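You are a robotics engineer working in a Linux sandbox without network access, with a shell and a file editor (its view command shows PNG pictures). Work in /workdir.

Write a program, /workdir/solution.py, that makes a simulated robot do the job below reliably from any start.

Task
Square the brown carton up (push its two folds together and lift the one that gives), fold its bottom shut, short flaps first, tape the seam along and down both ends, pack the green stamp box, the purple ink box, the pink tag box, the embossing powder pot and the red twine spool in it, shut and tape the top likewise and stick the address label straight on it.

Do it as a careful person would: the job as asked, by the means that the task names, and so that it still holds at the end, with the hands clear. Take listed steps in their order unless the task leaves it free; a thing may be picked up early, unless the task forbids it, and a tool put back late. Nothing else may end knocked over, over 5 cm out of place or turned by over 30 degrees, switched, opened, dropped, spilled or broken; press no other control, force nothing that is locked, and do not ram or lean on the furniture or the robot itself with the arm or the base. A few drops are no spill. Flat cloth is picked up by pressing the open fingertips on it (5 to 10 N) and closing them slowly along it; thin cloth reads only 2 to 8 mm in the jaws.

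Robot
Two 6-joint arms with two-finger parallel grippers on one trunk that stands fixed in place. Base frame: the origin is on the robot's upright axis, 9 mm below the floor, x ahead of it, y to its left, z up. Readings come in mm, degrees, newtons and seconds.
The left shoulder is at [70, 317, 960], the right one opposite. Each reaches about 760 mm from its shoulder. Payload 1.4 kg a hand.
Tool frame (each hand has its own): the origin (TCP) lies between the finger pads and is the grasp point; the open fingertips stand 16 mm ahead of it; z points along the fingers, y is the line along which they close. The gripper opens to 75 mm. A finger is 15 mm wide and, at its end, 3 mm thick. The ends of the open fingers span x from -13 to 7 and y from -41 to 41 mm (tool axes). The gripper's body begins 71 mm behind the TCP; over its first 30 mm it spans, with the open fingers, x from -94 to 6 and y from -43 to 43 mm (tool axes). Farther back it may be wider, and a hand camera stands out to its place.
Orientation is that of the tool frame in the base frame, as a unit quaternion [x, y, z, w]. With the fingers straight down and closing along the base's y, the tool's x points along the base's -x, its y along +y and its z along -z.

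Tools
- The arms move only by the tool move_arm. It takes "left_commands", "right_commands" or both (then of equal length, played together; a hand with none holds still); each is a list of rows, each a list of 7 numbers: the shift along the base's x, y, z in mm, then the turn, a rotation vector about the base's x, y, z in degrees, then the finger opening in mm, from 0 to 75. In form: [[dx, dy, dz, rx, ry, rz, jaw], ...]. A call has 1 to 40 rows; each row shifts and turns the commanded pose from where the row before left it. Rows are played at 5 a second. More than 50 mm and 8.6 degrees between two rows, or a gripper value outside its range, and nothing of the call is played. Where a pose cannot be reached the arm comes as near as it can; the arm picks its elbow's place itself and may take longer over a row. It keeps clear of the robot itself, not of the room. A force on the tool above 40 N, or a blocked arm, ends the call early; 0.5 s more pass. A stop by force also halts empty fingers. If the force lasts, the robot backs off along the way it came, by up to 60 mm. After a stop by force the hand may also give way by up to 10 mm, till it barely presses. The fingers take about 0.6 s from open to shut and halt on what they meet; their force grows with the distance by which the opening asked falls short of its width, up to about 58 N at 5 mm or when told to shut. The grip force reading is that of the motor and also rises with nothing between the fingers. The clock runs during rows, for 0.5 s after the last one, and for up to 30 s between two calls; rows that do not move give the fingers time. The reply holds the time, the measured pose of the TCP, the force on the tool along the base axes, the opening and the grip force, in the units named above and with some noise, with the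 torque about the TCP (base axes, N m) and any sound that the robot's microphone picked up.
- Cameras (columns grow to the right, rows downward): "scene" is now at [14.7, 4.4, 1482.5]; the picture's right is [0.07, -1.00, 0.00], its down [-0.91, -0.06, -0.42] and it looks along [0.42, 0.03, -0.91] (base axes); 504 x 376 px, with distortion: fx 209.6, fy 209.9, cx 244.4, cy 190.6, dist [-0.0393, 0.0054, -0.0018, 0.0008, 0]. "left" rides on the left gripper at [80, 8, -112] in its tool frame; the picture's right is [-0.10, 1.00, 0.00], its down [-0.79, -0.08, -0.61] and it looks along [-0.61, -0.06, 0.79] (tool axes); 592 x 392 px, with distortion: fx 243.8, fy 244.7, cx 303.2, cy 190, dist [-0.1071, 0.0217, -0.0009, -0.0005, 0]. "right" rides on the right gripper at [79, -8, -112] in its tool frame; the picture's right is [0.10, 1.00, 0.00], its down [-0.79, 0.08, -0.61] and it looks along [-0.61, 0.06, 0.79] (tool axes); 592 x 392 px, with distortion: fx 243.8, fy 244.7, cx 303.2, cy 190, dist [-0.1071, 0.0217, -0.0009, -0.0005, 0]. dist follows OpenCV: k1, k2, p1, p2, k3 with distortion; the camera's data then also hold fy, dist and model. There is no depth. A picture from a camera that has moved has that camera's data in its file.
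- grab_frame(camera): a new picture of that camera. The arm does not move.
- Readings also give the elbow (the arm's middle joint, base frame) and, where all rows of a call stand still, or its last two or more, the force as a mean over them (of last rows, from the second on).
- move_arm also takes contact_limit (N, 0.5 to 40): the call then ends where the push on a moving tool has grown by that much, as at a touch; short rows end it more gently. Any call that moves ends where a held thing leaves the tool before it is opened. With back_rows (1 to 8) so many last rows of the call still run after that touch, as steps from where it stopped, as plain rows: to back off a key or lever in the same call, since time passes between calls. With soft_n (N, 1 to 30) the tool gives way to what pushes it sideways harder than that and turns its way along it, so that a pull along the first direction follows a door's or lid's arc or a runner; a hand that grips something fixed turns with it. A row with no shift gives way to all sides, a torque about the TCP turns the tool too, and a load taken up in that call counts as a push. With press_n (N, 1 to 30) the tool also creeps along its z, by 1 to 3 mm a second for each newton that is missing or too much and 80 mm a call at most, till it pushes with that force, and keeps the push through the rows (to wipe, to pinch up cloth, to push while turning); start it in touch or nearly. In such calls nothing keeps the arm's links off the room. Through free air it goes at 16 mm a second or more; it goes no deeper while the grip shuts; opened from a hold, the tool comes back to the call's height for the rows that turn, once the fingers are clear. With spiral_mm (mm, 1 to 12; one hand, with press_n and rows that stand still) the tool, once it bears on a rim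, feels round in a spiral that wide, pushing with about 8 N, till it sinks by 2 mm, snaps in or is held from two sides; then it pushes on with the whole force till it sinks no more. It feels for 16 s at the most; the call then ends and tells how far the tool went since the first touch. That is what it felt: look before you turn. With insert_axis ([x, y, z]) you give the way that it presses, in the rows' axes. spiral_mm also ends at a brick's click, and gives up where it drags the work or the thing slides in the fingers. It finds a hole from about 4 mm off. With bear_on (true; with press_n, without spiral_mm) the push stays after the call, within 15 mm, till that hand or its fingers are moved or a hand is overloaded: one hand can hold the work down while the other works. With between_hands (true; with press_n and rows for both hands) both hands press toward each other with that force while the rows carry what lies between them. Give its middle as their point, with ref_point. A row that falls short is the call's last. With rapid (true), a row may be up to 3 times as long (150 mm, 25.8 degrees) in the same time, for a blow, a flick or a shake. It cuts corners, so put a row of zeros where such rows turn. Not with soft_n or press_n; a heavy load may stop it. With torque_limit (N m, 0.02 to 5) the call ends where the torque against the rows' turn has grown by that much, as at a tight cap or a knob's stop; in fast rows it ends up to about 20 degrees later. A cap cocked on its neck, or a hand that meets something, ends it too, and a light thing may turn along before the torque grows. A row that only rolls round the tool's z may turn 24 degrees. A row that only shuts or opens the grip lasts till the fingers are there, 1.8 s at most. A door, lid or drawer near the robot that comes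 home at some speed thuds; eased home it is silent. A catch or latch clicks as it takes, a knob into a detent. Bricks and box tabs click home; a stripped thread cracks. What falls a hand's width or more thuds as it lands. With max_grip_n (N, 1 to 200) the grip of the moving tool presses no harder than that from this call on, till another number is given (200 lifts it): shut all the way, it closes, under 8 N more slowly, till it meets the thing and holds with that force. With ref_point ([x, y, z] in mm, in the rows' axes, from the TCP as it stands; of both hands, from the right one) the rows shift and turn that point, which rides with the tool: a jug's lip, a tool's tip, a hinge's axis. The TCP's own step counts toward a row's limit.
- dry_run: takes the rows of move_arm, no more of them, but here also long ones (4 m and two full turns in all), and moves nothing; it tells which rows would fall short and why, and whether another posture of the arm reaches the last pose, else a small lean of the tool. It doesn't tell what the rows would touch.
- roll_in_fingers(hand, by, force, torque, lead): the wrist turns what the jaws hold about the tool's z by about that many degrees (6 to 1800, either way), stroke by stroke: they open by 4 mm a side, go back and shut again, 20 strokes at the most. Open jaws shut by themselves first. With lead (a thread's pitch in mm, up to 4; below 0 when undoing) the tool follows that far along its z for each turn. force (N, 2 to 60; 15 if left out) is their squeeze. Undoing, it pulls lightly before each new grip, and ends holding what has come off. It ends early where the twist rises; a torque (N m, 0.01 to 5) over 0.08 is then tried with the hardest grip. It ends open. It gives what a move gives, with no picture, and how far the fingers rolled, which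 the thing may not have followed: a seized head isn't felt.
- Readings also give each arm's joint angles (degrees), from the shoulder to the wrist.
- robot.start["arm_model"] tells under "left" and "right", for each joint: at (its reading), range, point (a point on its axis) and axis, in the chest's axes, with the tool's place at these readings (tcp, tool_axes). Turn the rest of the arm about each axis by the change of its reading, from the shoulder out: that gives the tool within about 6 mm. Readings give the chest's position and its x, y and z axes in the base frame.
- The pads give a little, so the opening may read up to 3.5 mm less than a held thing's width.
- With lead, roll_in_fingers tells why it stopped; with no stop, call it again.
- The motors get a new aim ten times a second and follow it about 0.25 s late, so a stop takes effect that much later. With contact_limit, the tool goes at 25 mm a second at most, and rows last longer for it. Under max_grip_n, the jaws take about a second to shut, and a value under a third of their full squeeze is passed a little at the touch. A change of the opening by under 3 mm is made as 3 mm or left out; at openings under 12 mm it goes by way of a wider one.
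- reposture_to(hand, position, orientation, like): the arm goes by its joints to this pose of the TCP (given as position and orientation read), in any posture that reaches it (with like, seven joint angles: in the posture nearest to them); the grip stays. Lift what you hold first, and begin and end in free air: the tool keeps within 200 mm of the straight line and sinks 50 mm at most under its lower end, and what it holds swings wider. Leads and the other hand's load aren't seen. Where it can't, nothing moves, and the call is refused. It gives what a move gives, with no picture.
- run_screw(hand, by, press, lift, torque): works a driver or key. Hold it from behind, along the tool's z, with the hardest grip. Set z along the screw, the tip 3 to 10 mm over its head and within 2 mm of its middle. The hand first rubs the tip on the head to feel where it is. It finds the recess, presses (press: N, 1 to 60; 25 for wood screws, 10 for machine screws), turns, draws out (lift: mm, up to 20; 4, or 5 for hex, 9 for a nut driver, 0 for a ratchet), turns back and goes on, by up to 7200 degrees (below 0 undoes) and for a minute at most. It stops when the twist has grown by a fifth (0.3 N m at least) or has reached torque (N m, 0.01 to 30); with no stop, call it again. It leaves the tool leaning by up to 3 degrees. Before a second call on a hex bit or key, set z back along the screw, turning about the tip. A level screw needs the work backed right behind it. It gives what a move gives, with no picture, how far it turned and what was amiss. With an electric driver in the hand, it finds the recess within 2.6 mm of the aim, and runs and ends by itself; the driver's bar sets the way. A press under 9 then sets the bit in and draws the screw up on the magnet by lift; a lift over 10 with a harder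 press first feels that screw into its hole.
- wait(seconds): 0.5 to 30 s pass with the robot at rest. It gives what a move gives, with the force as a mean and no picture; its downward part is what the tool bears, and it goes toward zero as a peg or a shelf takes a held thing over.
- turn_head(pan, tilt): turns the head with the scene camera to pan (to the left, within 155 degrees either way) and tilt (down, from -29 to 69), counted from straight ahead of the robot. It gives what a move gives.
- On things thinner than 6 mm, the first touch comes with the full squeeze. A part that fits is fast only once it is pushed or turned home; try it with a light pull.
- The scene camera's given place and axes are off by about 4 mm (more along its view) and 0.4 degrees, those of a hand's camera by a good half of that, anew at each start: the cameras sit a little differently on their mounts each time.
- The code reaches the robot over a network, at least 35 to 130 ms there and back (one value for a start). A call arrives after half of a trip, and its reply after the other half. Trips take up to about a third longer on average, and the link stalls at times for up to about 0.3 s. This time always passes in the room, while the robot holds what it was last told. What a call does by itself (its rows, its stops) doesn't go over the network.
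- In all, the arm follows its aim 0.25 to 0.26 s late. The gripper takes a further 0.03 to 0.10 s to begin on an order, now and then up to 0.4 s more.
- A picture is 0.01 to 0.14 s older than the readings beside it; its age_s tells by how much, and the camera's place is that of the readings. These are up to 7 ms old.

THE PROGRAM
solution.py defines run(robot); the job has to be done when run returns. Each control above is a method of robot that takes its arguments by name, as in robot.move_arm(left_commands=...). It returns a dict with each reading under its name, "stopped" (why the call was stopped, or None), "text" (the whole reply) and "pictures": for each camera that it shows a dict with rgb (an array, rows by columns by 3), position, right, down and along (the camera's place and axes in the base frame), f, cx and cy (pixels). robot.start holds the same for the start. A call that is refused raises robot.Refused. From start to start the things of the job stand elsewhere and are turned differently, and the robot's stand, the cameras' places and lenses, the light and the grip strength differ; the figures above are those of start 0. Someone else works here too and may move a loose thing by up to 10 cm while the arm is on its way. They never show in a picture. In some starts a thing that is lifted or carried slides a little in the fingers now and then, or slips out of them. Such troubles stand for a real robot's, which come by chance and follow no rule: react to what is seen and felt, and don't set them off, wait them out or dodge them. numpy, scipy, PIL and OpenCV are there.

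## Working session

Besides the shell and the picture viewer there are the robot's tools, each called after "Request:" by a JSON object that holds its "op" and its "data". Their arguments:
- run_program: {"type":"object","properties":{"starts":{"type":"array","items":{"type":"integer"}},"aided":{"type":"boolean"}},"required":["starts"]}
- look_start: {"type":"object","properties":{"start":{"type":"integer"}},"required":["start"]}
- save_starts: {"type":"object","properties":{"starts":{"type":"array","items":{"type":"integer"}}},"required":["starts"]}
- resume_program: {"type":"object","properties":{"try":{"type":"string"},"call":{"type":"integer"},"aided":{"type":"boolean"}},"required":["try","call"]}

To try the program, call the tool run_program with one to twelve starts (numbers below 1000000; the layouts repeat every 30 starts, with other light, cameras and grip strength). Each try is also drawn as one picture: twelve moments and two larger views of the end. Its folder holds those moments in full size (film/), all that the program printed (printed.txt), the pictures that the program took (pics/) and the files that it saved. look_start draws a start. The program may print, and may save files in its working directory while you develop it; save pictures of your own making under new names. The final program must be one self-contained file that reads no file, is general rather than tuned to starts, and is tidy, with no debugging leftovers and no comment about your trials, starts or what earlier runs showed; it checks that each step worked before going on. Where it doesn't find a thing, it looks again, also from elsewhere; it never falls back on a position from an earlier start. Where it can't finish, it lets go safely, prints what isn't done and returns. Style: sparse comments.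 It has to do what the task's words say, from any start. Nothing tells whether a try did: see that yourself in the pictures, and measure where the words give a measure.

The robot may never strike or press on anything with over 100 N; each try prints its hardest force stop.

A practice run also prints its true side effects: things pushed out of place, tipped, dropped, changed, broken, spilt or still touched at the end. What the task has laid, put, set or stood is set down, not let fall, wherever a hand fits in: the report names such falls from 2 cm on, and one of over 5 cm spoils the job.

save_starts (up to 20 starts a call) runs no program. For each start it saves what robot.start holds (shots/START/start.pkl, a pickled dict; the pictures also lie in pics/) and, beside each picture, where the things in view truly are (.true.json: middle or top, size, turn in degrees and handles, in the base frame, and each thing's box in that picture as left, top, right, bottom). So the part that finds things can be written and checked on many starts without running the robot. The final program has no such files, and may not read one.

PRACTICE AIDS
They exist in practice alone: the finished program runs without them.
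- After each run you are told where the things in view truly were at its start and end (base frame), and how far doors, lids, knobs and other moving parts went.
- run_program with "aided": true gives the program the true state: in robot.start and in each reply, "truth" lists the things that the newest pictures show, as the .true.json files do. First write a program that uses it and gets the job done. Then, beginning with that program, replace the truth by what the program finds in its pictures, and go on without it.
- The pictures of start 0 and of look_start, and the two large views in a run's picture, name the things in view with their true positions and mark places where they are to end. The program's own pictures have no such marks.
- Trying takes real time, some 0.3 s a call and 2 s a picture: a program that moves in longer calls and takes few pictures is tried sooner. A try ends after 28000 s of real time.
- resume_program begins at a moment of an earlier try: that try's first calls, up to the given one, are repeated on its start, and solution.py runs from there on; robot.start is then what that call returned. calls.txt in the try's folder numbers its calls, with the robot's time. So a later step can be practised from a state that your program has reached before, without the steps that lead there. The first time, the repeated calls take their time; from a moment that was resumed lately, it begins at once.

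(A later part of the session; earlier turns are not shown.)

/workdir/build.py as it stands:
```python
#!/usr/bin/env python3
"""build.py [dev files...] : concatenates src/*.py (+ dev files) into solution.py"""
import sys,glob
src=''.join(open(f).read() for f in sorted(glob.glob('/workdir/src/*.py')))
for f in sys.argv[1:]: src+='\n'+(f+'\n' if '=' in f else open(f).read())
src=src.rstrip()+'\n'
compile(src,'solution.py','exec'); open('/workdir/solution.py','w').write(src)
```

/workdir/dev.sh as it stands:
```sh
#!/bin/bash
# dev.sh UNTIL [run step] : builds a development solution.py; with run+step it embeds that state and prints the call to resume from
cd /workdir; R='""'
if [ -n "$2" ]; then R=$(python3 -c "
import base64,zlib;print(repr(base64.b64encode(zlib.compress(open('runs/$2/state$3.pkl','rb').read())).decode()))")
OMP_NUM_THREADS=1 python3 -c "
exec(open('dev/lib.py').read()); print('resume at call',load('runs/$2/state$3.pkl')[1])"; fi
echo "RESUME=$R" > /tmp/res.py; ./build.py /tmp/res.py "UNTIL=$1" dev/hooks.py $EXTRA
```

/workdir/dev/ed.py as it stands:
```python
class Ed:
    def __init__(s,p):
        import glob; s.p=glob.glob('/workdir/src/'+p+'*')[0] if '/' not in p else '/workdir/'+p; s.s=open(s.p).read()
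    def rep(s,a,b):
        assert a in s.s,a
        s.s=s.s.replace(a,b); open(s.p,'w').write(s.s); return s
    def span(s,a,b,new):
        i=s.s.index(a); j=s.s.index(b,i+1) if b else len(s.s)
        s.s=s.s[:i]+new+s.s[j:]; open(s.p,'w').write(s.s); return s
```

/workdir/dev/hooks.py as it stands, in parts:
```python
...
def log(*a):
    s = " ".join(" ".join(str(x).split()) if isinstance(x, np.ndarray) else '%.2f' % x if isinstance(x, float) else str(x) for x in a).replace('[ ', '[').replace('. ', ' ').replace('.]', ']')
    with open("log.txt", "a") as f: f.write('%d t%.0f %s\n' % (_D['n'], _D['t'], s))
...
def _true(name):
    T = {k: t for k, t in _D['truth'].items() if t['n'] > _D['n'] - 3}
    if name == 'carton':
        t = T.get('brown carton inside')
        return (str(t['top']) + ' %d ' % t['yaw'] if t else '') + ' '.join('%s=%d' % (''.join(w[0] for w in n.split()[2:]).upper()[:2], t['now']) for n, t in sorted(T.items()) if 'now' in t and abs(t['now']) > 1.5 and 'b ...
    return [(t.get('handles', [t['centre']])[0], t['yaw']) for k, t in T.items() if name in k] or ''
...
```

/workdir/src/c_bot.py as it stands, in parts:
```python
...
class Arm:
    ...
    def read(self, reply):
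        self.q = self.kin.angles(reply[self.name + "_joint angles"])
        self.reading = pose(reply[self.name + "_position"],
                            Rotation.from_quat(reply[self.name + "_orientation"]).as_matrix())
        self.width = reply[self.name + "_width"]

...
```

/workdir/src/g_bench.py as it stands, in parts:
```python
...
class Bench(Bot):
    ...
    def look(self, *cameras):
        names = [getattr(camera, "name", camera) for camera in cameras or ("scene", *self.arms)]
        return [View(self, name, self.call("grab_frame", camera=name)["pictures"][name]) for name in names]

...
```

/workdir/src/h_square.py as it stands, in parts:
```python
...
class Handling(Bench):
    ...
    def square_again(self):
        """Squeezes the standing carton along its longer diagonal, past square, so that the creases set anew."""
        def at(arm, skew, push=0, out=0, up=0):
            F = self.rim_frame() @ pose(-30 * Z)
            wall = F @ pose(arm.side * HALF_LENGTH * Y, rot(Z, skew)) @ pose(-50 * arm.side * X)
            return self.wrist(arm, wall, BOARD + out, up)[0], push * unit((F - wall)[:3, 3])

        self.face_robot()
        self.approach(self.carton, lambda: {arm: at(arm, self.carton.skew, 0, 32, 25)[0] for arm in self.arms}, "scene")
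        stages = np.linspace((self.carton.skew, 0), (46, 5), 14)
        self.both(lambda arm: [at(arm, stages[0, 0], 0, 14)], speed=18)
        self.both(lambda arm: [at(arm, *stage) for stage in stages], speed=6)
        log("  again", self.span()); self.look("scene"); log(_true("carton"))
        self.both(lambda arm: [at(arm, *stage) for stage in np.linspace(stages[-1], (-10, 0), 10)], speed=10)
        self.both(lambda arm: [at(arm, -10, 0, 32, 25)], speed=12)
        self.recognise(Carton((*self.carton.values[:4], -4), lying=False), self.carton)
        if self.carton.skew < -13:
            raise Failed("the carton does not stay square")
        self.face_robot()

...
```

```bash
cd /workdir && cat src/j_pack.py src/z_job.py && cat dev/hooks.py && cat dev/lg.sh
```

```text
# ---------------------------------------------------------------- packing

FLOOR = 7


def grasps_of(thing):
    """Poses of the tool in the thing's frame, each with the width gripped and a price for being awkward."""
    length, width, height = np.ptp(thing.corners, axis=0)
    ways = [(0, width, 0)] + [(90, length, 40)] * bool(width + 5 < length < 68)
    return [(tip_at(max(height - 20, 5) * Z, rot(Z, turn) @ rot(Y, tilt) @ DOWN), span, price + ((tilt - 8) / 8) ** 2)
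            for turn, span, price in ways for tilt in range(-45, 26, 5)]


def likenesses(thing):
    return thing.frame @ frame(0, 0, 0, np.arange(0, 360, thing.period or 15))


def splayer(arm, angle, up=0):
    s, c = sincos(angle)
    return tip_at((-20, arm.side * (100 + 55 * s), 55 * c + up), slanted(0, 80 - 5 * arm.side))


def slots(across, places, leans):
    """Where a thing may be let go in the carton, tilted with the hand so that the wrist clears the far flap."""
    return [pose((across, side * along, 0), rot(Y, -lean) @ rot(Z, turn))
            for along in places for side in (1, -1) for lean in leans for turn in (90, -90)]


class Packing(Taping):
    def splay(self, arm, other):
        """Bends a short flap outward, to make room for the hand, while the other hand holds the carton back."""
        carton, i = self.carton, self.flap_toward(arm.side * self.across()[:3, 1])
        self.approach(carton, lambda: {hand: self.rim_frame() @ splayer(hand, -15, 55) for hand in self.arms}, "scene")
        F, angles = self.rim_frame(), range(-15, 91, 7)
        pushes, stay = [np.clip(0.5 + a / 4, 0, 6.5) * arm.side * rot(X, -arm.side * a) @ Y for a in angles], F @ splayer(other, 0, -55)
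        self.move({arm: [F @ splayer(arm, -15)], other: [F @ splayer(other, -15), stay]}, 15)
        self.move({arm: [(F @ splayer(arm, a), F[:3, :3] @ push) for a, push in zip(angles, pushes)],
                   other: [(stay, -push[1] * F[:3, 1]) for push in pushes]}, 15)
        self.move({arm: [F @ splayer(arm, a) for a in range(80, 0, -14)] + [F @ splayer(arm, 10, 70)],
                   other: [stay] * 3 + [F @ splayer(other, -10, up) for up in range(-30, 70, 30)]}, 15)
        carton.flaps[i] = -45
        self.park(self.right)
        self.find(carton, "scene", self.right, loose=(0, 2))
        if carton.flaps[i] > -32:
            raise Failed("a short flap does not stay open")

    def prices(self, thing, poses, picking):
        """For each grasp and each of these poses, how awkward it is to pick the thing up or to set it down there."""
        left, rows = self.left, []
        solids = self.obstacles(thing, self.tray, self.carton) + self.carton.solids[:4] + self.carton.solids[5::2]
        crowding = lack(clearance(carried(poses, as_balls(thing.corners)), solids), 7)
        for grasp, width, awkward in grasps_of(thing):
            q, margin = left.kin.solve(poses @ grasp)
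            room = left.room(q, solids, jaw=min(width + 22 * picking, 75))
            rows.append(lack(room, 7) + 3 * lack(margin, 7) + (0 if picking else awkward + crowding))
        return np.array(rows)

    def plan_transfer(self, thing, targets, onward=0):
        """The cheapest way to take the thing to one of these poses: price, pick, grasp, width and target."""
        alike = likenesses(thing)
        picks, places = self.prices(thing, alike, True), self.prices(thing, targets, False) + onward
        totals = picks.min(1) + places.min(1)
        i = totals.argmin()
        return totals[i], alike[picks[i].argmin()], *grasps_of(thing)[i][:2], targets[places[i].argmin()]

    def pick(self, thing, targets, onward=0):
        left = self.left

        def hover():
            self.plan = _, pick, grasp, width, _ = self.plan_transfer(thing, targets, onward)
            left.jaw, self.turn = min(width + 22, 75), heading(pick) - heading(thing.frame)
            return {left: shifted(pick @ grasp, 75 * Z + 25 * (pick @ grasp)[:3, 0])}

        self.approach(thing, hover, left, jaw=None)
        *_, grasp, width, target = self.plan
        log("  plan", thing.name, _[0], to_rotvec(grasp[:3, :3] @ DOWN.T), apply(inv(self.across()), target[:3, 3]))
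        T = turned(thing.frame, self.turn) @ grasp
        self.go(left, shifted(T, 38 * Z), speed=18)
        self.settle(left)
        if not (self.go(left, T, speed=8) and -5 < self.grip(left, 0, max_grip_n=10) - width < 3):
            self.grip(left, min(width + 22, 75))
            self.go(left, shifted(T, 85 * Z), speed=12)
            raise Failed(f"the {thing.name} cannot be gripped")
        log("  gripped", left.width, apply(inv(T), left.pose[:3, 3]))
        left.hold(thing, grasp @ pose(apply(inv(T), left.pose[:3, 3]) * (1, 0, 1)))
        self.origin = T @ inv(grasp)
        self.go(left, shifted(T, 90 * Z), speed=16)
        return target

    def set_down(self, target):
        left, thing, width = self.left, self.left.thing, self.left.width
        T = target @ left.grasp
        above = shifted(T, 50 * Z + 35 * target[:3, 2] * (1, 1, 0))
        start = left.goal
        self.go(left, above, speed=16)
        self.settle(left, times=1)
        self.go(left, shifted(T, 8 * Z), (T, -1.2 * Z), speed=7)
        log("  set", left.pose[:3, 3] - T[:3, 3], left.width)
        if left.pose[2, 3] > T[2, 3] + 12:
            self.go(left, above, start, speed=12)
            self.gauge(left, "scene", left)
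            raise Failed(f"the {thing.name} cannot be set down")
        left.release()
        self.grip(left, min(width + 12, 75))
        self.go(left, T, above, start, speed=14)
        thing.values = vec(*target[:2, 3], apply(target, thing.corners)[:, 2].min(), heading(target))

    def put(self, target):
        self.reach({self.left: shifted(target @ self.left.grasp, 90 * Z)})
        self.set_down(target)

    def spare_spots(self, thing):
        """Poses on the tray and to its right where a thing may be set down for a better hold of it."""
        steps = grid(range(-255, 256, 30), range(-285, 286, 30), [0], range(0, 360, 30))
        on_tray = (abs(carried(frame(*steps.T), as_balls(thing.corners))[..., :2]) < (81, 134)).all((1, 2))
        spots = self.tray.frame @ frame(*(steps + np.outer(on_tray, (0, 0, 6, 0))).T)
        p = spots[:, :3, 3]
        beside = (abs(steps[:, :2]) > (140, 194)).any(1) & ((p - self.tray.values[:3]) @ self.edge[:3, 1] < 60) & (self.depth(p) > 50)
        near = (abs(norm((p - self.left.kin.base)[:, :2]) - 370) < 125) & (norm(p - self.carton.values[:3]) > 170)
        return np.concatenate([spots[near & (on_tray | beside)], [thing.frame]])

    def stow(self, waiting):
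        """Packs the first of the waiting goods that isn't hemmed in by another."""
        def hover():
            T = slot @ left.grasp
            return {left: self.across() @ shifted(T, vec(-0.4 * T[0, 3], 0, 205))}

        left = self.left
        if left.thing:
            self.put(self.origin)
        for thing in waiting:
            if thing.lost:
                self.search(thing)
        thing = min(waiting, key=lambda thing: self.prices(thing, likenesses(thing), True).min() > 150)
        targets = self.across() @ [shifted(T, (FLOOR - apply(T, thing.corners)[:, 2].min()) * Z) for T in waiting[thing]]
        direct = self.plan_transfer(thing, targets)[0]
        if direct > 80 and (abs(apply(inv(self.across()), thing.values[:3])) < (HALF_WIDTH, HALF_LENGTH, 40)).all():
            del waiting[thing]
            return
        if direct > 25:
            spots, places = self.spare_spots(thing), self.prices(thing, targets, False).min(1, keepdims=True)
            onward = np.min([self.prices(thing, turned(spots, yaw), True) + places for yaw in (0, 180)], (0, 1))
            if self.plan_transfer(thing, spots, onward)[0] < direct - 15:
                self.put(self.pick(thing, spots, onward))
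        slot = inv(self.across()) @ self.pick(thing, targets)
        self.approach(self.carton, hover, "scene", self.right)
        self.set_down(self.across() @ slot)
        thing.fit(self.look(left), 20, 20)
        del waiting[thing]

    def pack(self):
        def crowding(F):
            tips = carried(F, grid((-76, 0, 76), [160], [50], [0]))
            return lack(np.min([norm(tips[..., :2] - thing.values[:2]).min(-1) for thing in self.goods], 0), 125) / 8

        left, right = self.arms
        poses = [(arm, splayer(arm, angle, up)) for arm in self.arms for angle, up in ((-15, 55), (90, 0))]
        poses += [(left, slot @ tip_at(20 * Z, rot(Y, 10) @ DOWN)) for slot in slots(0, [64], [10])[::3]]
        place = self.best_place(poses, left.bearing(self.station[:3, 3]), crowding)
        yaw = self.carton.values[3]
        self.face(yaw + wrap(heading(place) + 90 - yaw, 180), place[:3, 3], (14, 6))
        self.insist(self.splay, left, right)
        self.insist(self.splay, right, left)
        far, middle, ends = slots(49, (40, 48, 56), (20, 24)), slots(-3, (0, 8), (7, 10, 13)), slots(-3, (64, 72), (7, 10, 13))
        waiting = dict(zip(self.goods, (far, far, ends, ends, middle)))
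        while waiting:
            self.insist(self.stow, waiting)
        self.things = [thing for thing in self.things if thing not in self.goods]


class Job(Labelling):
    def steps(self):
        return [("look at the bench", partial(self.insist, self.survey)),
                ("square the carton up", self.square),
                ("stand it bottom up", partial(self.insist, self.stand_up)),
                ("fold its bottom shut", self.fold_flaps),
                ("tape its bottom", self.tape),
                ("turn it over", self.turn_over),
                ("pack the goods", self.pack),
                ("fold its top shut", self.fold_flaps),
                ("tape its top", self.tape),
                ("stick the label on", self.stick_label)]

    def let_go(self):
        """Puts back what the hands hold and takes them away."""
        def put_label():
            T = self.feeder.frame @ self.laying(*LAYING[-1])
            self.reach({right: shifted(T, 100 * Z)})
            self.go(right, T, speed=6)
            right.release()
            self.go(right, T, shifted(T, -50 * self.feeder.frame[:3, 0]), jaw=15, speed=6)

        left, right = self.arms
        actions = [lambda: self.both(lambda arm: [arm.pose, shifted(arm.pose, 50 * Z)], speed=10)]
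        actions += [partial(self.put, self.origin)] if left.thing else []
        actions += [self.put_gun if right.thing is self.gun else put_label] if right.thing else []
        for action in actions + [self.park]:
            try:
                action()
            except Failed as trouble:
                print(f"While letting go: {trouble}.")


def run(robot):
    job = Job(robot)
    steps = job.steps()
    for i, (_, step) in enumerate(steps):
        try:
            step()
        except Failed as trouble:
            job.let_go()
            print(f"Stopped because {trouble}. Not done: {'; '.join(words for words, _ in steps[i:])}.")
            return
    print("The carton is packed, taped and labelled.")
# ---- dev hooks (never in the final program)
import pickle, base64, zlib, io, time, traceback
np.set_printoptions(precision=1, suppress=True, linewidth=220)
_D = dict(n=0, t=0, k=0, truth={})
def log(*a):
    s = " ".join(" ".join(str(x).split()) if isinstance(x, np.ndarray) else '%.2f' % x if isinstance(x, float) else str(x) for x in a).replace('[ ', '[').replace('. ', ' ').replace('.]', ']')
    with open("log.txt", "a") as f: f.write('%d t%.0f %s\n' % (_D['n'], _D['t'], s))
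class _Spy:
    def __init__(s, r): s.r = r; s.start = r.start; s.Refused = r.Refused
    def __getattr__(s, name):
        def f(**kw):
            r = getattr(s.r, name)(**kw); _D['n'] += 1; _D['t'] = r.get('time_s', _D['t'])
            for t in r.get('truth') or []: _D['truth'][t['name']] = dict(t, n=_D['n'])
            odd = {k: r[k] for k in r if k not in ('text', 'time_s', 'chest position', 'chest axes', 'head pan, tilt', 'truth', 'pictures', 'taken', 'stops so far', 'hardest press of base, trunk or arm so far') and r[k] is not None and not k.endswith(('_position', '_orientation', '_ft_force', '_wrist_torque', '_width', '_grasp_force', '_joint angles', '_elbow', "tool's z of", 'mean force'))}
            for h in 'left','right':
                if name!='grab_frame' and norm(vec(*r.get(h+'_ft_force',(0,0,0))))>28: log('  FORCE',h,r[h+'_ft_force'],r[h+'_joint angles'])
            if odd: log('  !!', odd)
            return r
        return f
def _strip(v):
    w = object.__new__(View); w.__dict__ = {k: x for k, x in v.__dict__.items() if k not in ('bot', 'arm', 'colours', 'clear')}; return w
class _P(pickle.Pickler):
    def persistent_id(s, o):
        if isinstance(o, _Spy): return '_robot'
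        if (isinstance(o, type) or type(o) is type(log)) and globals().get(o.__name__) is o and o.__module__ == log.__module__: return o.__name__
class _U(pickle.Unpickler):
    def persistent_load(s, name): return globals().get(name)
def dump(o, fn):
    with open(fn, 'wb') as f: _P(f).dump(o)
def _overlay(v, solids, size=400):
    c = np.vstack([s.corners for s in solids]); p = (c.min(0) + c.max(0)) / 2; r = max(norm(c - p).max(), 60)
    u = v.project(p); s = size / 2.2 / (r * v.K[0, 0] / norm(p - v.eye)); M = np.array([[s, 0, size / 2 - s * u[0]], [0, s, size / 2 - s * u[1]]])
    im = cv2.warpAffine(np.ascontiguousarray(v.rgb[..., ::-1]), M, (size, size), flags=cv2.INTER_CUBIC); o = Outline(v, solids, 4)
    for u, i, s in zip(v.project(o.points) @ M[:, :2].T + M[:, 2], o.inner, o.support() if len(o.points) else []):
        cv2.circle(im, tuple((u * 16).astype(int)), 10, (255, 255, 0) if i else (0, 255, 0) if s > .3 else (0, 0, 255), -1, cv2.LINE_AA, 4)
    return im
def snap(views, solids): cv2.imwrite('g%03d.jpg' % _D['n'], np.hstack([_overlay(v, solids) for v in views[:3]])); dump((solids, [_strip(v) for v in views]), 'g%03d.pkl' % _D['n'])
def _true(name):
    T = {k: t for k, t in _D['truth'].items() if t['n'] > _D['n'] - 3}
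    if name == 'carton':
        t = T.get('brown carton inside')
        return (str(t['top']) + ' %d ' % t['yaw'] if t else '') + ' '.join('%s=%d' % (''.join(w[0] for w in n.split()[2:]).upper()[:2], t['now']) for n, t in sorted(T.items()) if 'now' in t and abs(t['now']) > 1.5 and 'back wall' not in n and 'right wall' not in n and not (abs(t['now'] - 90) < 1.1 and ('left' in n or 'right' in n)))
    return [(t.get('handles', [t['centre']])[0], t['yaw']) for k, t in T.items() if name in k] or ''
def _watch(cls):
    old = cls.fit
    def fit(self, views, *a, **kw):
        before = self.values.copy(); ok = old(self, views, *a, **kw)
        if type(self).fit is fit:
            log('  fit', self.name, 'ok' if ok else 'NO', float(self.score), self.values, 'd', (self.values - before)[:4], _true(self.name))
            fn = 'f%03d_%s' % (_D['n'], self.name.split()[0])
            cv2.imwrite(fn + '.jpg', np.hstack([_overlay(v, self.solids) for v in views[:3]]))
            dump((self, before, [_strip(v) for v in views[:3]], a, kw), fn + '.pkl')
        return ok
    cls.fit = fit
def run(robot):
    for cls in (Thing, Carton): _watch(cls)
    globals()['_robot'] = spy = _Spy(robot)
    if RESUME:
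        job, _D['n'], first = _U(io.BytesIO(zlib.decompress(base64.b64decode(RESUME)))).load()
    else: job, first = Job(spy), 0
    _cal = calibrate
    def cal(bot, views):
        r = _cal(bot, views); dump([_strip(v) for v in views], 'survey.pkl'); log('  cal', bot.left.offset, bot.right.offset); return r
    globals()['calibrate'] = cal
    try:
        for i, (words, step) in enumerate(job.steps() + [('end', lambda: None)]):
            if i < first: continue
            dump((job, _D['n'], i), 'state%d.pkl' % i)
            if i > UNTIL: break
            log('STEP', i, words); step()
        print('reached', i, _D['n'], _D['t'])
    except Exception as e:
        log('FAILED', traceback.format_exc(-3)); print('FAILED', i, _D['n'], repr(e))
#!/usr/bin/env python3
"""lg.sh RUN STEP [starts] : compact logs from that step on (env TO=n stop, W width, G=regex keep, V=regex drop)"""
import sys,glob,re,os
R,S,*N=sys.argv[1:]; E=os.environ.get
for d in [d for n in N or ['*'] for d in sorted(glob.glob(f'/workdir/runs/{R}_*start{n}'))]:
    print('==',d.split('start')[-1]); on=False; out=[]
    for l in open(d+'/log.txt'):
        m=re.search(r'STEP (\d+)',l)
        if m: on=int(S)<=int(m[1])<int(E('TO',99))
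        if not on or l[0] in ' \n' or 'Traceback' in l or not re.search(E('G','.'),l) or re.search(E('V','^$'),l): continue
        l=re.sub(r' t\d+ +',' ',l.rstrip()); l=re.sub(r' d \[[^]]*\]|fit carton |np.float64','',l).replace(' ]',']').replace(', ',',')
        l=re.sub(r'-?\d+\.\d(?!\d)|-?\d\d+\.\d\d',lambda m:str(round(float(m[0]))),l)
        if ' crack ' in l: print('%s:%s/%s'%tuple(l.split()[2:5]),end=' ')
        else: print(l[:int(E('W',150))])
```

```bash
cd /workdir && ./dev.sh 5 078_start128 5; ls runs | tail -30
```

```text
resume at call 259
075_start70
075_start72
075_start75
075_start84
076_start47
076_start56
076_start91
076_start92
076_start93
076_start94
076_start95
076_start96
077_start127
077_start128
077_start129
077_start130
077_start131
077_start132
077_start133
077_start134
077_start135
077_start136
078_start127
078_start128
078_start134
079_start134
080_start128
081_start134
082_start134
083_start134
```

Request:
{"op": "resume_program", "data": {"try": "078_start128", "call": 259, "aided": true}}

```text
start 128: the program ran to its end; ended at 548 s after 34 calls; force stops 0; side effects: none; picture: runs/084_start128/film.png
truly, at the start (base frame, mm): brown carton middle [405.0, -13.0, 742.0], turned -36.0 degrees; green stamp box middle [569.0, 233.0, 762.0], turned -179.0 degrees; brown carton inside top [379.0, -49.0, 819.0], turned -36.0 degrees; purple ink box middle [568.0, 321.0, 760.0], turned -179.0 degrees; pink tag box middle [566.0, 411.0, 758.0], turned -179.0 degrees; embossing powder pot middle [486.0, 274.0, 766.0], turned -179.0 degrees; red twine spool middle [485.0, 369.0, 767.0], turned -179.0 degrees; address label middle [428.0, -459.0, 816.0], turned -93.0 degrees; label feeder middle [453.0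, -461.0, 778.0], turned -93.0 degrees; red tape gun middle [403.0, -268.0, 770.0], turned -21.0 degrees; brown carton back bottom flap middle [474.0, -173.0, 751.0], turned to 0.0 degrees (shut 90.0, open 0.0); napkin middle [694.0, -484.0, 768.0], its own corners [[723.0, -408.0, 743.0], [783.0, -548.0, 748.0], [643.0, -579.0, 741.0], [572.0, -418.0, 741.0]], 31% lying open; order goods board middle [532.0, 325.0, 746.0], turned -179.0 degrees; brown carton front bottom flap middle [353.0, -84.0, 742.0], turned to 0.0 degrees (shut 90.0, open 0.0)
truly, at the end (base frame, mm): brown carton middle [394.0, 11.0, 793.0], turned 92.0 degrees; green stamp box middle [585.0, 237.0, 762.0], turned -175.0 degrees; purple ink box middle [578.0, 324.0, 760.0], turned -175.0 degrees; pink tag box middle [571.0, 414.0, 758.0], turned -175.0 degrees; embossing powder pot middle [500.0, 272.0, 766.0], turned -175.0 degrees; red twine spool middle [492.0, 366.0, 767.0], turned -175.0 degrees; address label middle [428.0, -459.0, 816.0], turned -93.0 degrees; brown carton left top flap middle [475.0, -93.0, 878.0], turned to -0.0 degrees (shut 90.0, open 0.0); brown carton right top flap middle [467.0, 121.0, 878.0], turned to 0.0 degrees (shut 90.0, open 0.0); brown carton left wall middle [475.0, -93.0, 793.0], turned to 89.8 degrees (shut 90.0, open 0.0); brown carton right wall middle [467.0, 121.0, 793.0], turned to 89.8 degrees (shut 90.0, open 0.0); brown carton left bottom flap middle [473.0, -55.0, 746.0], turned to 89.8 degrees (shut 90.0, open 0.0); brown carton right bottom flap middle [468.0, 82.0, 746.0], turned to 89.8 degrees (shut 90.0, open 0.0); brown carton back top flap middle [547.0, 17.0, 882.0], turned to 0.6 degrees (shut 90.0, open 0.0); brown carton front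 top flap middle [395.0, 11.0, 882.0], turned to 0.9 degrees (shut 90.0, open 0.0); brown carton back wall middle [548.0, 17.0, 793.0], turned to 90.2 degrees (shut 90.0, open 0.0)
truly, parts that move: brown carton back bottom flap turns from 90 (shut) to 0 (open) degrees: 0 at the start, 0 to 90.2 on the way, 90.1 at the end; brown carton front bottom flap turns from 90 (shut) to 0 (open) degrees: 0 at the start, 0 to 90.2 on the way, 90.1 at the end; brown carton right bottom flap turns from 90 (shut) to 0 (open) degrees: 89.9 at the start, 89.8 to 89.9 on the way, 89.8 at the end; brown carton right wall turns from 90 (shut) to 0 (open) degrees: 89.8 at the start, 89.8 to 89.8 on the way, 89.8 at the end; brown carton back wall turns from 90 (shut) to 0 (open) degrees: 90.2 at the start, 90.2 to 90.2 on the way, 90.2 at the end; brown carton right top flap turns from 90 (shut) to 0 (open) degrees: 0 at the start, 0 to 0 on the way, 0 at the end; brown carton left bottom flap turns from 90 (shut) to 0 (open) degrees: 89.9 at the start, 89.8 to 89.9 on the way, 89.8 at the end; brown carton back top flap turns from 90 (shut) to 0 (open) degrees: 0.6 at the start, 0.6 to 0.6 on the way, 0.6 at the end
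reached 6 293 547.6
```

```bash
cd /workdir && cat src/i_tape.py
```

```text
# ---------------------------------------------------------------- taping

ROLL, ROLLER, ROLLER_RADIUS = vec(129, 26, 0), vec(234.5, -32.5, 0), 12
GUN_GRASP = pose((48, 0, -4), rot(Y, -35) @ DOWN)
GUN_GRIPS = [(GUN_GRASP, 21)]
GUN_GRIPS += [(pose(R=rot(X, roll)) @ pose((x, 0, 6), rot(Y, tilt) @ rot(Z, turn) @ DOWN), 35 if roll % 180 else 21)
              for roll, x, tilt, turn in grid((0, 90, 180, 270), (20, 42), (-35, -18, 0, 18, 35), (0, 180))]
GUN_GRIPS += [(pose(ROLL, rot(X, 90) @ rot(Y, tilt) @ rot(Z, turn) @ DOWN) @ pose(-30 * Z), 53)
              for tilt, turn in grid(range(0, 360, 20), (0, 180))]
GUN_CORNERS = tape_gun((0, 0, 0, 0)).corners
END = HALF_LENGTH + BOARD / 2
TAIL = 58


def gun_at(along, up, pitch):
    return tip_at((along, 0, up), rot(Y, pitch) @ rot(X, 90), ROLLER)


def holder_at(arm, across, up):
    return tip_at((-74, across, up), level(arm, -90, 28))


def brace_at(arm, out):
    return tip_at((END + 1 + out, 0, -25), level(arm, -112, 14))


def taped(views, F, seam):
    """Whether a picture is more strongly coloured along the seam than on the bare card beside it."""
    points = apply(F, seam[:, None] + grid([0], (-12, 12, -48, 48), [0]))
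    gain = np.array([lookup(view.colours.strength, view.project(points)) for view in views]) @ vec(1, 1, -1, -1) / 2
    seen = np.array([view.sees(points).all(1) for view in views])
    log("  taped", seen.mean(1), 100 * gain[-1] * seen[-1])
    return np.any(seen & (gain > 0.15), 0).sum() >= max(0.7 * seen.any(0).sum(), 3)


class Taping(Handling):
    gun_home, gun_rests = None, True

    def along(self):
        """The frame on the carton's top whose x runs along the seam, away from the right arm."""
        F = self.carton.frame
        F[2, 3] = self.carton.rim
        return F if abs(wrap(heading(F) - self.right.bearing(F[:3, 3]))) < 90 else turned(F, 180)

    def awkwardness(self, poses, jaw, wanted=6):
        q, margin = self.right.kin.solve(poses)
        return lack(self.right.room(q, self.obstacles(self.gun) + [self.top], jaw=jaw, bare=True), wanted) + 3 * lack(margin, 5)

    def near_home(self, steps):
        """Places for the gun at these steps from its home, and the price of each."""
        places = self.gun_home @ frame(*(steps + (95, 0, 0, 0)).T) @ pose(-95 * X)
        crowding = lack(clearance(carried(places, as_balls(GUN_CORNERS)), self.obstacles(self.gun)), 10)
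        return places, norm(steps / (20, 20, 1, 14)) ** 2 + steps.any(1) * crowding

    def choose_home(self):
        """Where the gun lies, or a little farther off if the handle is too near the robot for the working grasp."""
        self.gun_home = self.gun.frame
        if self.awkwardness(self.gun_home @ GUN_GRASP, 56, 2):
            places, cost = self.near_home(grid(range(0, 100, 4), range(-20, 21, 10), [0], range(-22, 23, 2)))
            self.gun_home = places[(cost + 4 * self.awkwardness(places @ GUN_GRASP, 56, 12)).argmin()]
            log("  shift gun", inv(self.gun.frame) @ self.gun_home)

    def plan_laying(self, grasp, width):
        """The price, the gun's pose and how it then lies: flat, tilted so that it settles, or else on its roll for a new grip."""
        if self.awkwardness(self.gun_home @ grasp, width + 20, 0) < 10:
            return 0, self.gun_home, 0
        ways = [((roll / 7) ** 2, pose(R=rot(X, roll)), 0) for roll in (0, 15, -15, 25, -25, 35, -35, 45, -45)]
        (places, prices), plans = self.near_home(grid((0, 50, 100), (0, -40, 40), [0], range(-90, 91, 15))), []
        for price, tilt, lie in ways + [(90, GUN_RESTS[1] @ pose(R=rot(X, -8)), 1)]:
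            poses = places @ shifted(tilt, -(29 + apply(tilt, GUN_CORNERS)[:, 2].min()) * Z)
            cost = price + prices + self.awkwardness(poses @ grasp, width + 20, 9)
            plans.append((cost.min(), poses[cost.argmin()], lie))
        return min(plans, key=lambda plan: plan[0])

    def choose_grip(self):
        if self.gun_home is None or self.gun_rests and norm((self.gun.frame - self.gun_home)[:2, 3]) > 20:
            self.choose_home()
        body, costs = self.gun.frame @ GUN_RESTS[self.gun.lie], []
        for grasp, width in GUN_GRIPS:
            jaw = min(width + 35, 75)
            cost = self.awkwardness(body @ grasp, jaw, 6 if costs else 2)
            if not costs and not cost:
                return grasp, width
            if cost < 300:
                hand = self.right.kin.balls(self.right.kin.solve(body @ grasp)[0], jaw)
                cost += lack(clearance(hand, self.gun.solids), -5) + self.plan_laying(grasp, width)[0] + (grasp[0, 3] < 30) * 5
            costs.append(cost if cost < 300 else cost + 1000)
        log("  grip", np.argmin(costs), min(costs))
        if min(costs) > 300:
            raise Failed("the tape gun lies out of reach")
        return GUN_GRIPS[np.argmin(costs)]

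    def lift_gun(self):
        def hover():
            self.gun_grip = grasp, width = self.choose_grip()
            right.jaw = min(width + 35, 75)
            return {right: shifted(gun.frame @ GUN_RESTS[gun.lie] @ grasp, 95 * Z)}

        right, gun = self.right, self.gun
        self.approach(gun, hover, "scene", right, jaw=None)
        (grasp, width), jaw = self.gun_grip, right.jaw
        T, self.gun_rests = gun.frame @ GUN_RESTS[gun.lie] @ grasp, False
        self.go(right, shifted(T, 50 * Z), speed=20)
        self.settle(right, times=1)
        if not (self.go(right, T, speed=10) and -6 < self.grip(right, 0, max_grip_n=200) - width < 4):
            self.grip(right, jaw)
            self.go(right, shifted(T, 95 * Z), speed=16)
            gun.lost = True
            raise Failed("the tape gun cannot be gripped")
        gun.lay(0)
        right.hold(gun, grasp, ROLLER, (vec(105, 10, 0), 4))
        self.go(right, T, shifted(T, 110 * Z), speed=16)
        self.gauge(right, "scene", right)

    def put_gun(self):
        """If it has swung down in the fingers, its nose lands first and the table turns it back."""
        def plan():
            swung = norm(turn_between(right.grasp, grasp)) > 12
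            held = pose(right.grasp[:3, 3], grasp[:3, :3]) if swung else right.grasp
            return place @ held, swung * place[:3, :3] @ (8, 0, 40)

        right, gun, (grasp, width) = self.right, self.gun, self.gun_grip
        _, place, lie = self.plan_laying(grasp, width)
        log("  laying", _, place[:3, 3], to_rotvec(place[:3, :3]), lie)
        T, extra = plan()
        self.reach({right: shifted(T, 90 * Z + extra * (4, 4, 1.2))})
        self.gauge(right, "scene", right)
        T, extra = plan()
        self.go(right, shifted(T, 18 * Z + extra), speed=7 if extra.any() else 18)
        self.go(right, shifted(T, -3 * Z), speed=5)
        gun.values = vec(*place[:2, 3], self.gun_home[2, 3], heading(place))
        right.release()
        gun.lay(lie)
        gun.lost = extra.any() or norm(turn_between(place, self.gun_home)) + norm((place - self.gun_home)[:2, 3]) > 1
        self.gun_rests = not gun.lost
        self.go(right, T)
        self.grip(right, min(width + 30, 75))
        self.go(right, shifted(T, -70 * T[:3, 2] * (abs(T[2, 1]) > 0.3)), speed=12)
        self.go(right, shifted(right.goal, 110 * Z), speed=22)

    def take_gun(self):
        """A gun that has fallen, swung in the fingers or lies too near the robot is first laid right."""
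        for _ in range(5):
            if not self.right.thing:
                self.lift_gun()
            if self.gun_sits():
                return
            self.put_gun()
        raise Failed("the tape gun cannot be held for taping")

    def gun_sits(self):
        grasp = self.right.grasp
        return norm(turn_between(grasp, GUN_GRASP)) < 12 and norm((grasp - GUN_GRASP)[:3, 3]) < 18

    def check_gun(self, *cameras):
        if self.gauge(self.right, *cameras) < 0.25 or not self.gun_sits():
            self.put_gun()
            raise Failed("the tape gun has moved in the fingers")

    def return_gun(self):
        for _ in range(5):
            if self.gun_rests:
                return
            if not self.right.thing:
                self.lift_gun()
            self.put_gun()
        raise Failed("the tape gun cannot be put back")

    def roller(self, F, along, up, pitch, force=NO_FORCE):
        return F @ gun_at(along, up, pitch) @ self.right.grasp, F[:3, :3] @ force

    def tape_top(self, start):
        """Rolls tape from this point of the seam to its near end; the left hand keeps loose flaps down meanwhile."""
        def hover():
            F = self.along()
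            return {right: self.roller(F, start, 120 if loose else 70, 42)[0],
                    left: F @ (holder_at(left, -42, 90) if loose else shifted(brace_at(left, 40), 30 * Z))}

        (left, right), loose = self.arms, self.carton.flaps[1::2].min() < 62
        self.approach(self.carton, hover, "scene", left)
        self.check_gun("scene", right)
        if not self.faces(*self.stance, (28, 11)):
            raise Failed("the carton has moved")
        F = self.along()
        if loose:
            self.go(left, F @ holder_at(left, -42, 60), (F @ holder_at(left, -42, 25), -3 * Z),
                    (F @ holder_at(left, -30, 3), -8 * Z), speed=9)
            log("  holder", apply(inv(F), left.tip))
        self.go(right, self.roller(F, start, 36, 42), speed=18)
        self.settle(right, times=1)
        self.go(right, self.roller(F, start, ROLLER_RADIUS, 42, -4 * Z),
                *[self.roller(F, u, ROLLER_RADIUS, 42, -11 * Z) for u in (start, start - 30)], speed=5)
        log("  tack", apply(inv(F), right.tip), self.heard)
        if loose:
            self.go(left, F @ holder_at(left, -30, 8), F @ holder_at(left, 0, 20), F @ holder_at(left, 130, 40), speed=25)
        self.go(right, *[self.roller(F, u, ROLLER_RADIUS, 38, -8 * Z) for u in (start - 45, 8 - END)], speed=8)
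        log("  end", apply(inv(F), right.tip))
        self.go(right, *[self.roller(F, 8 - END, up, 38) for up in (ROLLER_RADIUS, 24)], self.roller(F, -END - 28, 18, 35), speed=10)
        self.carton.flaps[:] = 89

    def tape_end(self):
        """Rolls the tape down the near wall, which the left hand backs, till it is heard to unwind; then tilts the blade onto it."""
        def press(*stages):
            self.move({right: [self.roller(track, wall, up, pitch, push * X) for up, pitch, push in stages],
                       left: [(F @ brace_at(left, 0), -push * (F[:3, 0] + 0.35 * Z)) for _, _, push in stages]}, 4, 3)
            log("  wall", stages[-1], apply(inv(F), right.tip), apply(inv(F), left.tip), self.heard)

        (left, right), F, wall = self.arms, self.along(), -END - ROLLER_RADIUS
        self.reach({left: F @ brace_at(left, 30), right: self.roller(F, wall - 16, 10, 33)[0]})
        for aside in -2, -13, 9:
            self.carton.fit(self.look("scene"), 60, 10)
            self.check_gun("scene")
            F = self.along()
            track, self.heard = F @ pose(aside * Y), ""
            self.move({left: [F @ brace_at(left, 4)], right: [self.roller(track, wall - 9, -25, 30)]}, 10)
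            self.settle(right, times=1)
            press((-25, 30, 0), (-25, 30, 2), (-25, 30, 7), (-8, 30, 7), (-TAIL, 30, 7))
            if self.heard.count("rip") > 1:
                break
            press((-TAIL, 30, 0))
            self.move({left: [F @ brace_at(left, 15)], right: [self.roller(track, wall - 12, up, 30) for up in (-TAIL, -15)]}, 10)
        else:
            self.go(right, self.roller(track, wall - 9, -TAIL, 32), speed=10)
        press((-TAIL, 32, 5), (-TAIL, 56, 5), (-TAIL, 56, 0))
        self.move({left: [F @ brace_at(left, 30), F @ shifted(brace_at(left, 40), vec(0, 90, 70))],
                   right: [self.roller(F, wall - 25, 5 - TAIL, 50), self.roller(F, wall - 15, 50, 45)]}, 18)

    def tape(self):
        """Two strips overlap on the seam; each ends down one wall, so the carton is turned round between them."""
        (left, right), carton = self.arms, self.carton
        poses = [(right, gun_at(*at) @ GUN_GRASP) for at in ((92, 36, 42), (-140, 10, 33), (-136, -TAIL, 30), (-125, -TAIL, 56))]
        poses += [(left, T) for T in (holder_at(left, -42, 3), brace_at(left, 5))]
        place = self.best_place(poses, right.bearing(self.station[:3, 3]) - 9)
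        for first in True, False:
            yaw = carton.values[3]
            self.stance = yaw + wrap(heading(place) - yaw, 180) - 180 * (not first), place[:3, 3]
            self.face(*self.stance, (14, 5))
            self.insist(self.tape_strip, first)
            self.insist(self.return_gun)

    def tape_strip(self, first):
        right = self.right
        if not self.faces(*self.stance, (28, 11)):
            self.return_gun()
            self.face(*self.stance, (14, 5))
        self.take_gun()
        self.tape_top(END - 16 if first else -50)
        self.tape_end()
        self.reach({right: shifted(self.gun_home @ right.grasp, 90 * Z)})
        self.find(self.carton, "scene", self.left, loose=(1, 3))
        F, views = self.along(), self.look("scene")
        top, wall = grid(range(-95, 80 if first else 96, 10), [0], [2]), grid([-END], [0], range(-45, -10, 5))
        if not taped(views, F, wall):
            self.reach({right: self.roller(F, 30 - END, 130, 25)[0]})
            views += self.look(right)
        if not (taped(views, F, top) and taped(views, F, wall)):
            raise Failed("the tape does not stick")

    def turn_over(self):
        self.insist(self.lay_down)
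        self.insist(self.set_upright)

    def lay_down(self):
        self.face_robot()
        if not self.roll((-42, 130), HALF_WIDTH + BOARD / 2, HALF_HEIGHT + FLAP, lying=True, bottom_shut=True):
            raise Failed("the carton does not tip onto its side")

    def set_upright(self):
        if not self.roll((-35, 83), HALF_HEIGHT + 4, HALF_WIDTH + BOARD / 2, lying=False, bottom_shut=True):
            raise Failed("the carton does not tip onto its bottom")
```

```bash
cd /workdir && python3 - <<'E'
exec(open('/workdir/dev/ed.py').read())
Ed('h_').rep("(46, 5), 14)","(42, 5), 14)").rep("""        log("  again", self.span()); self.look("scene"); log(_true("carton"))\n""","""        log("  again", self.span())\n""")
E
./dev.sh 9
```

```text
(no output)
```

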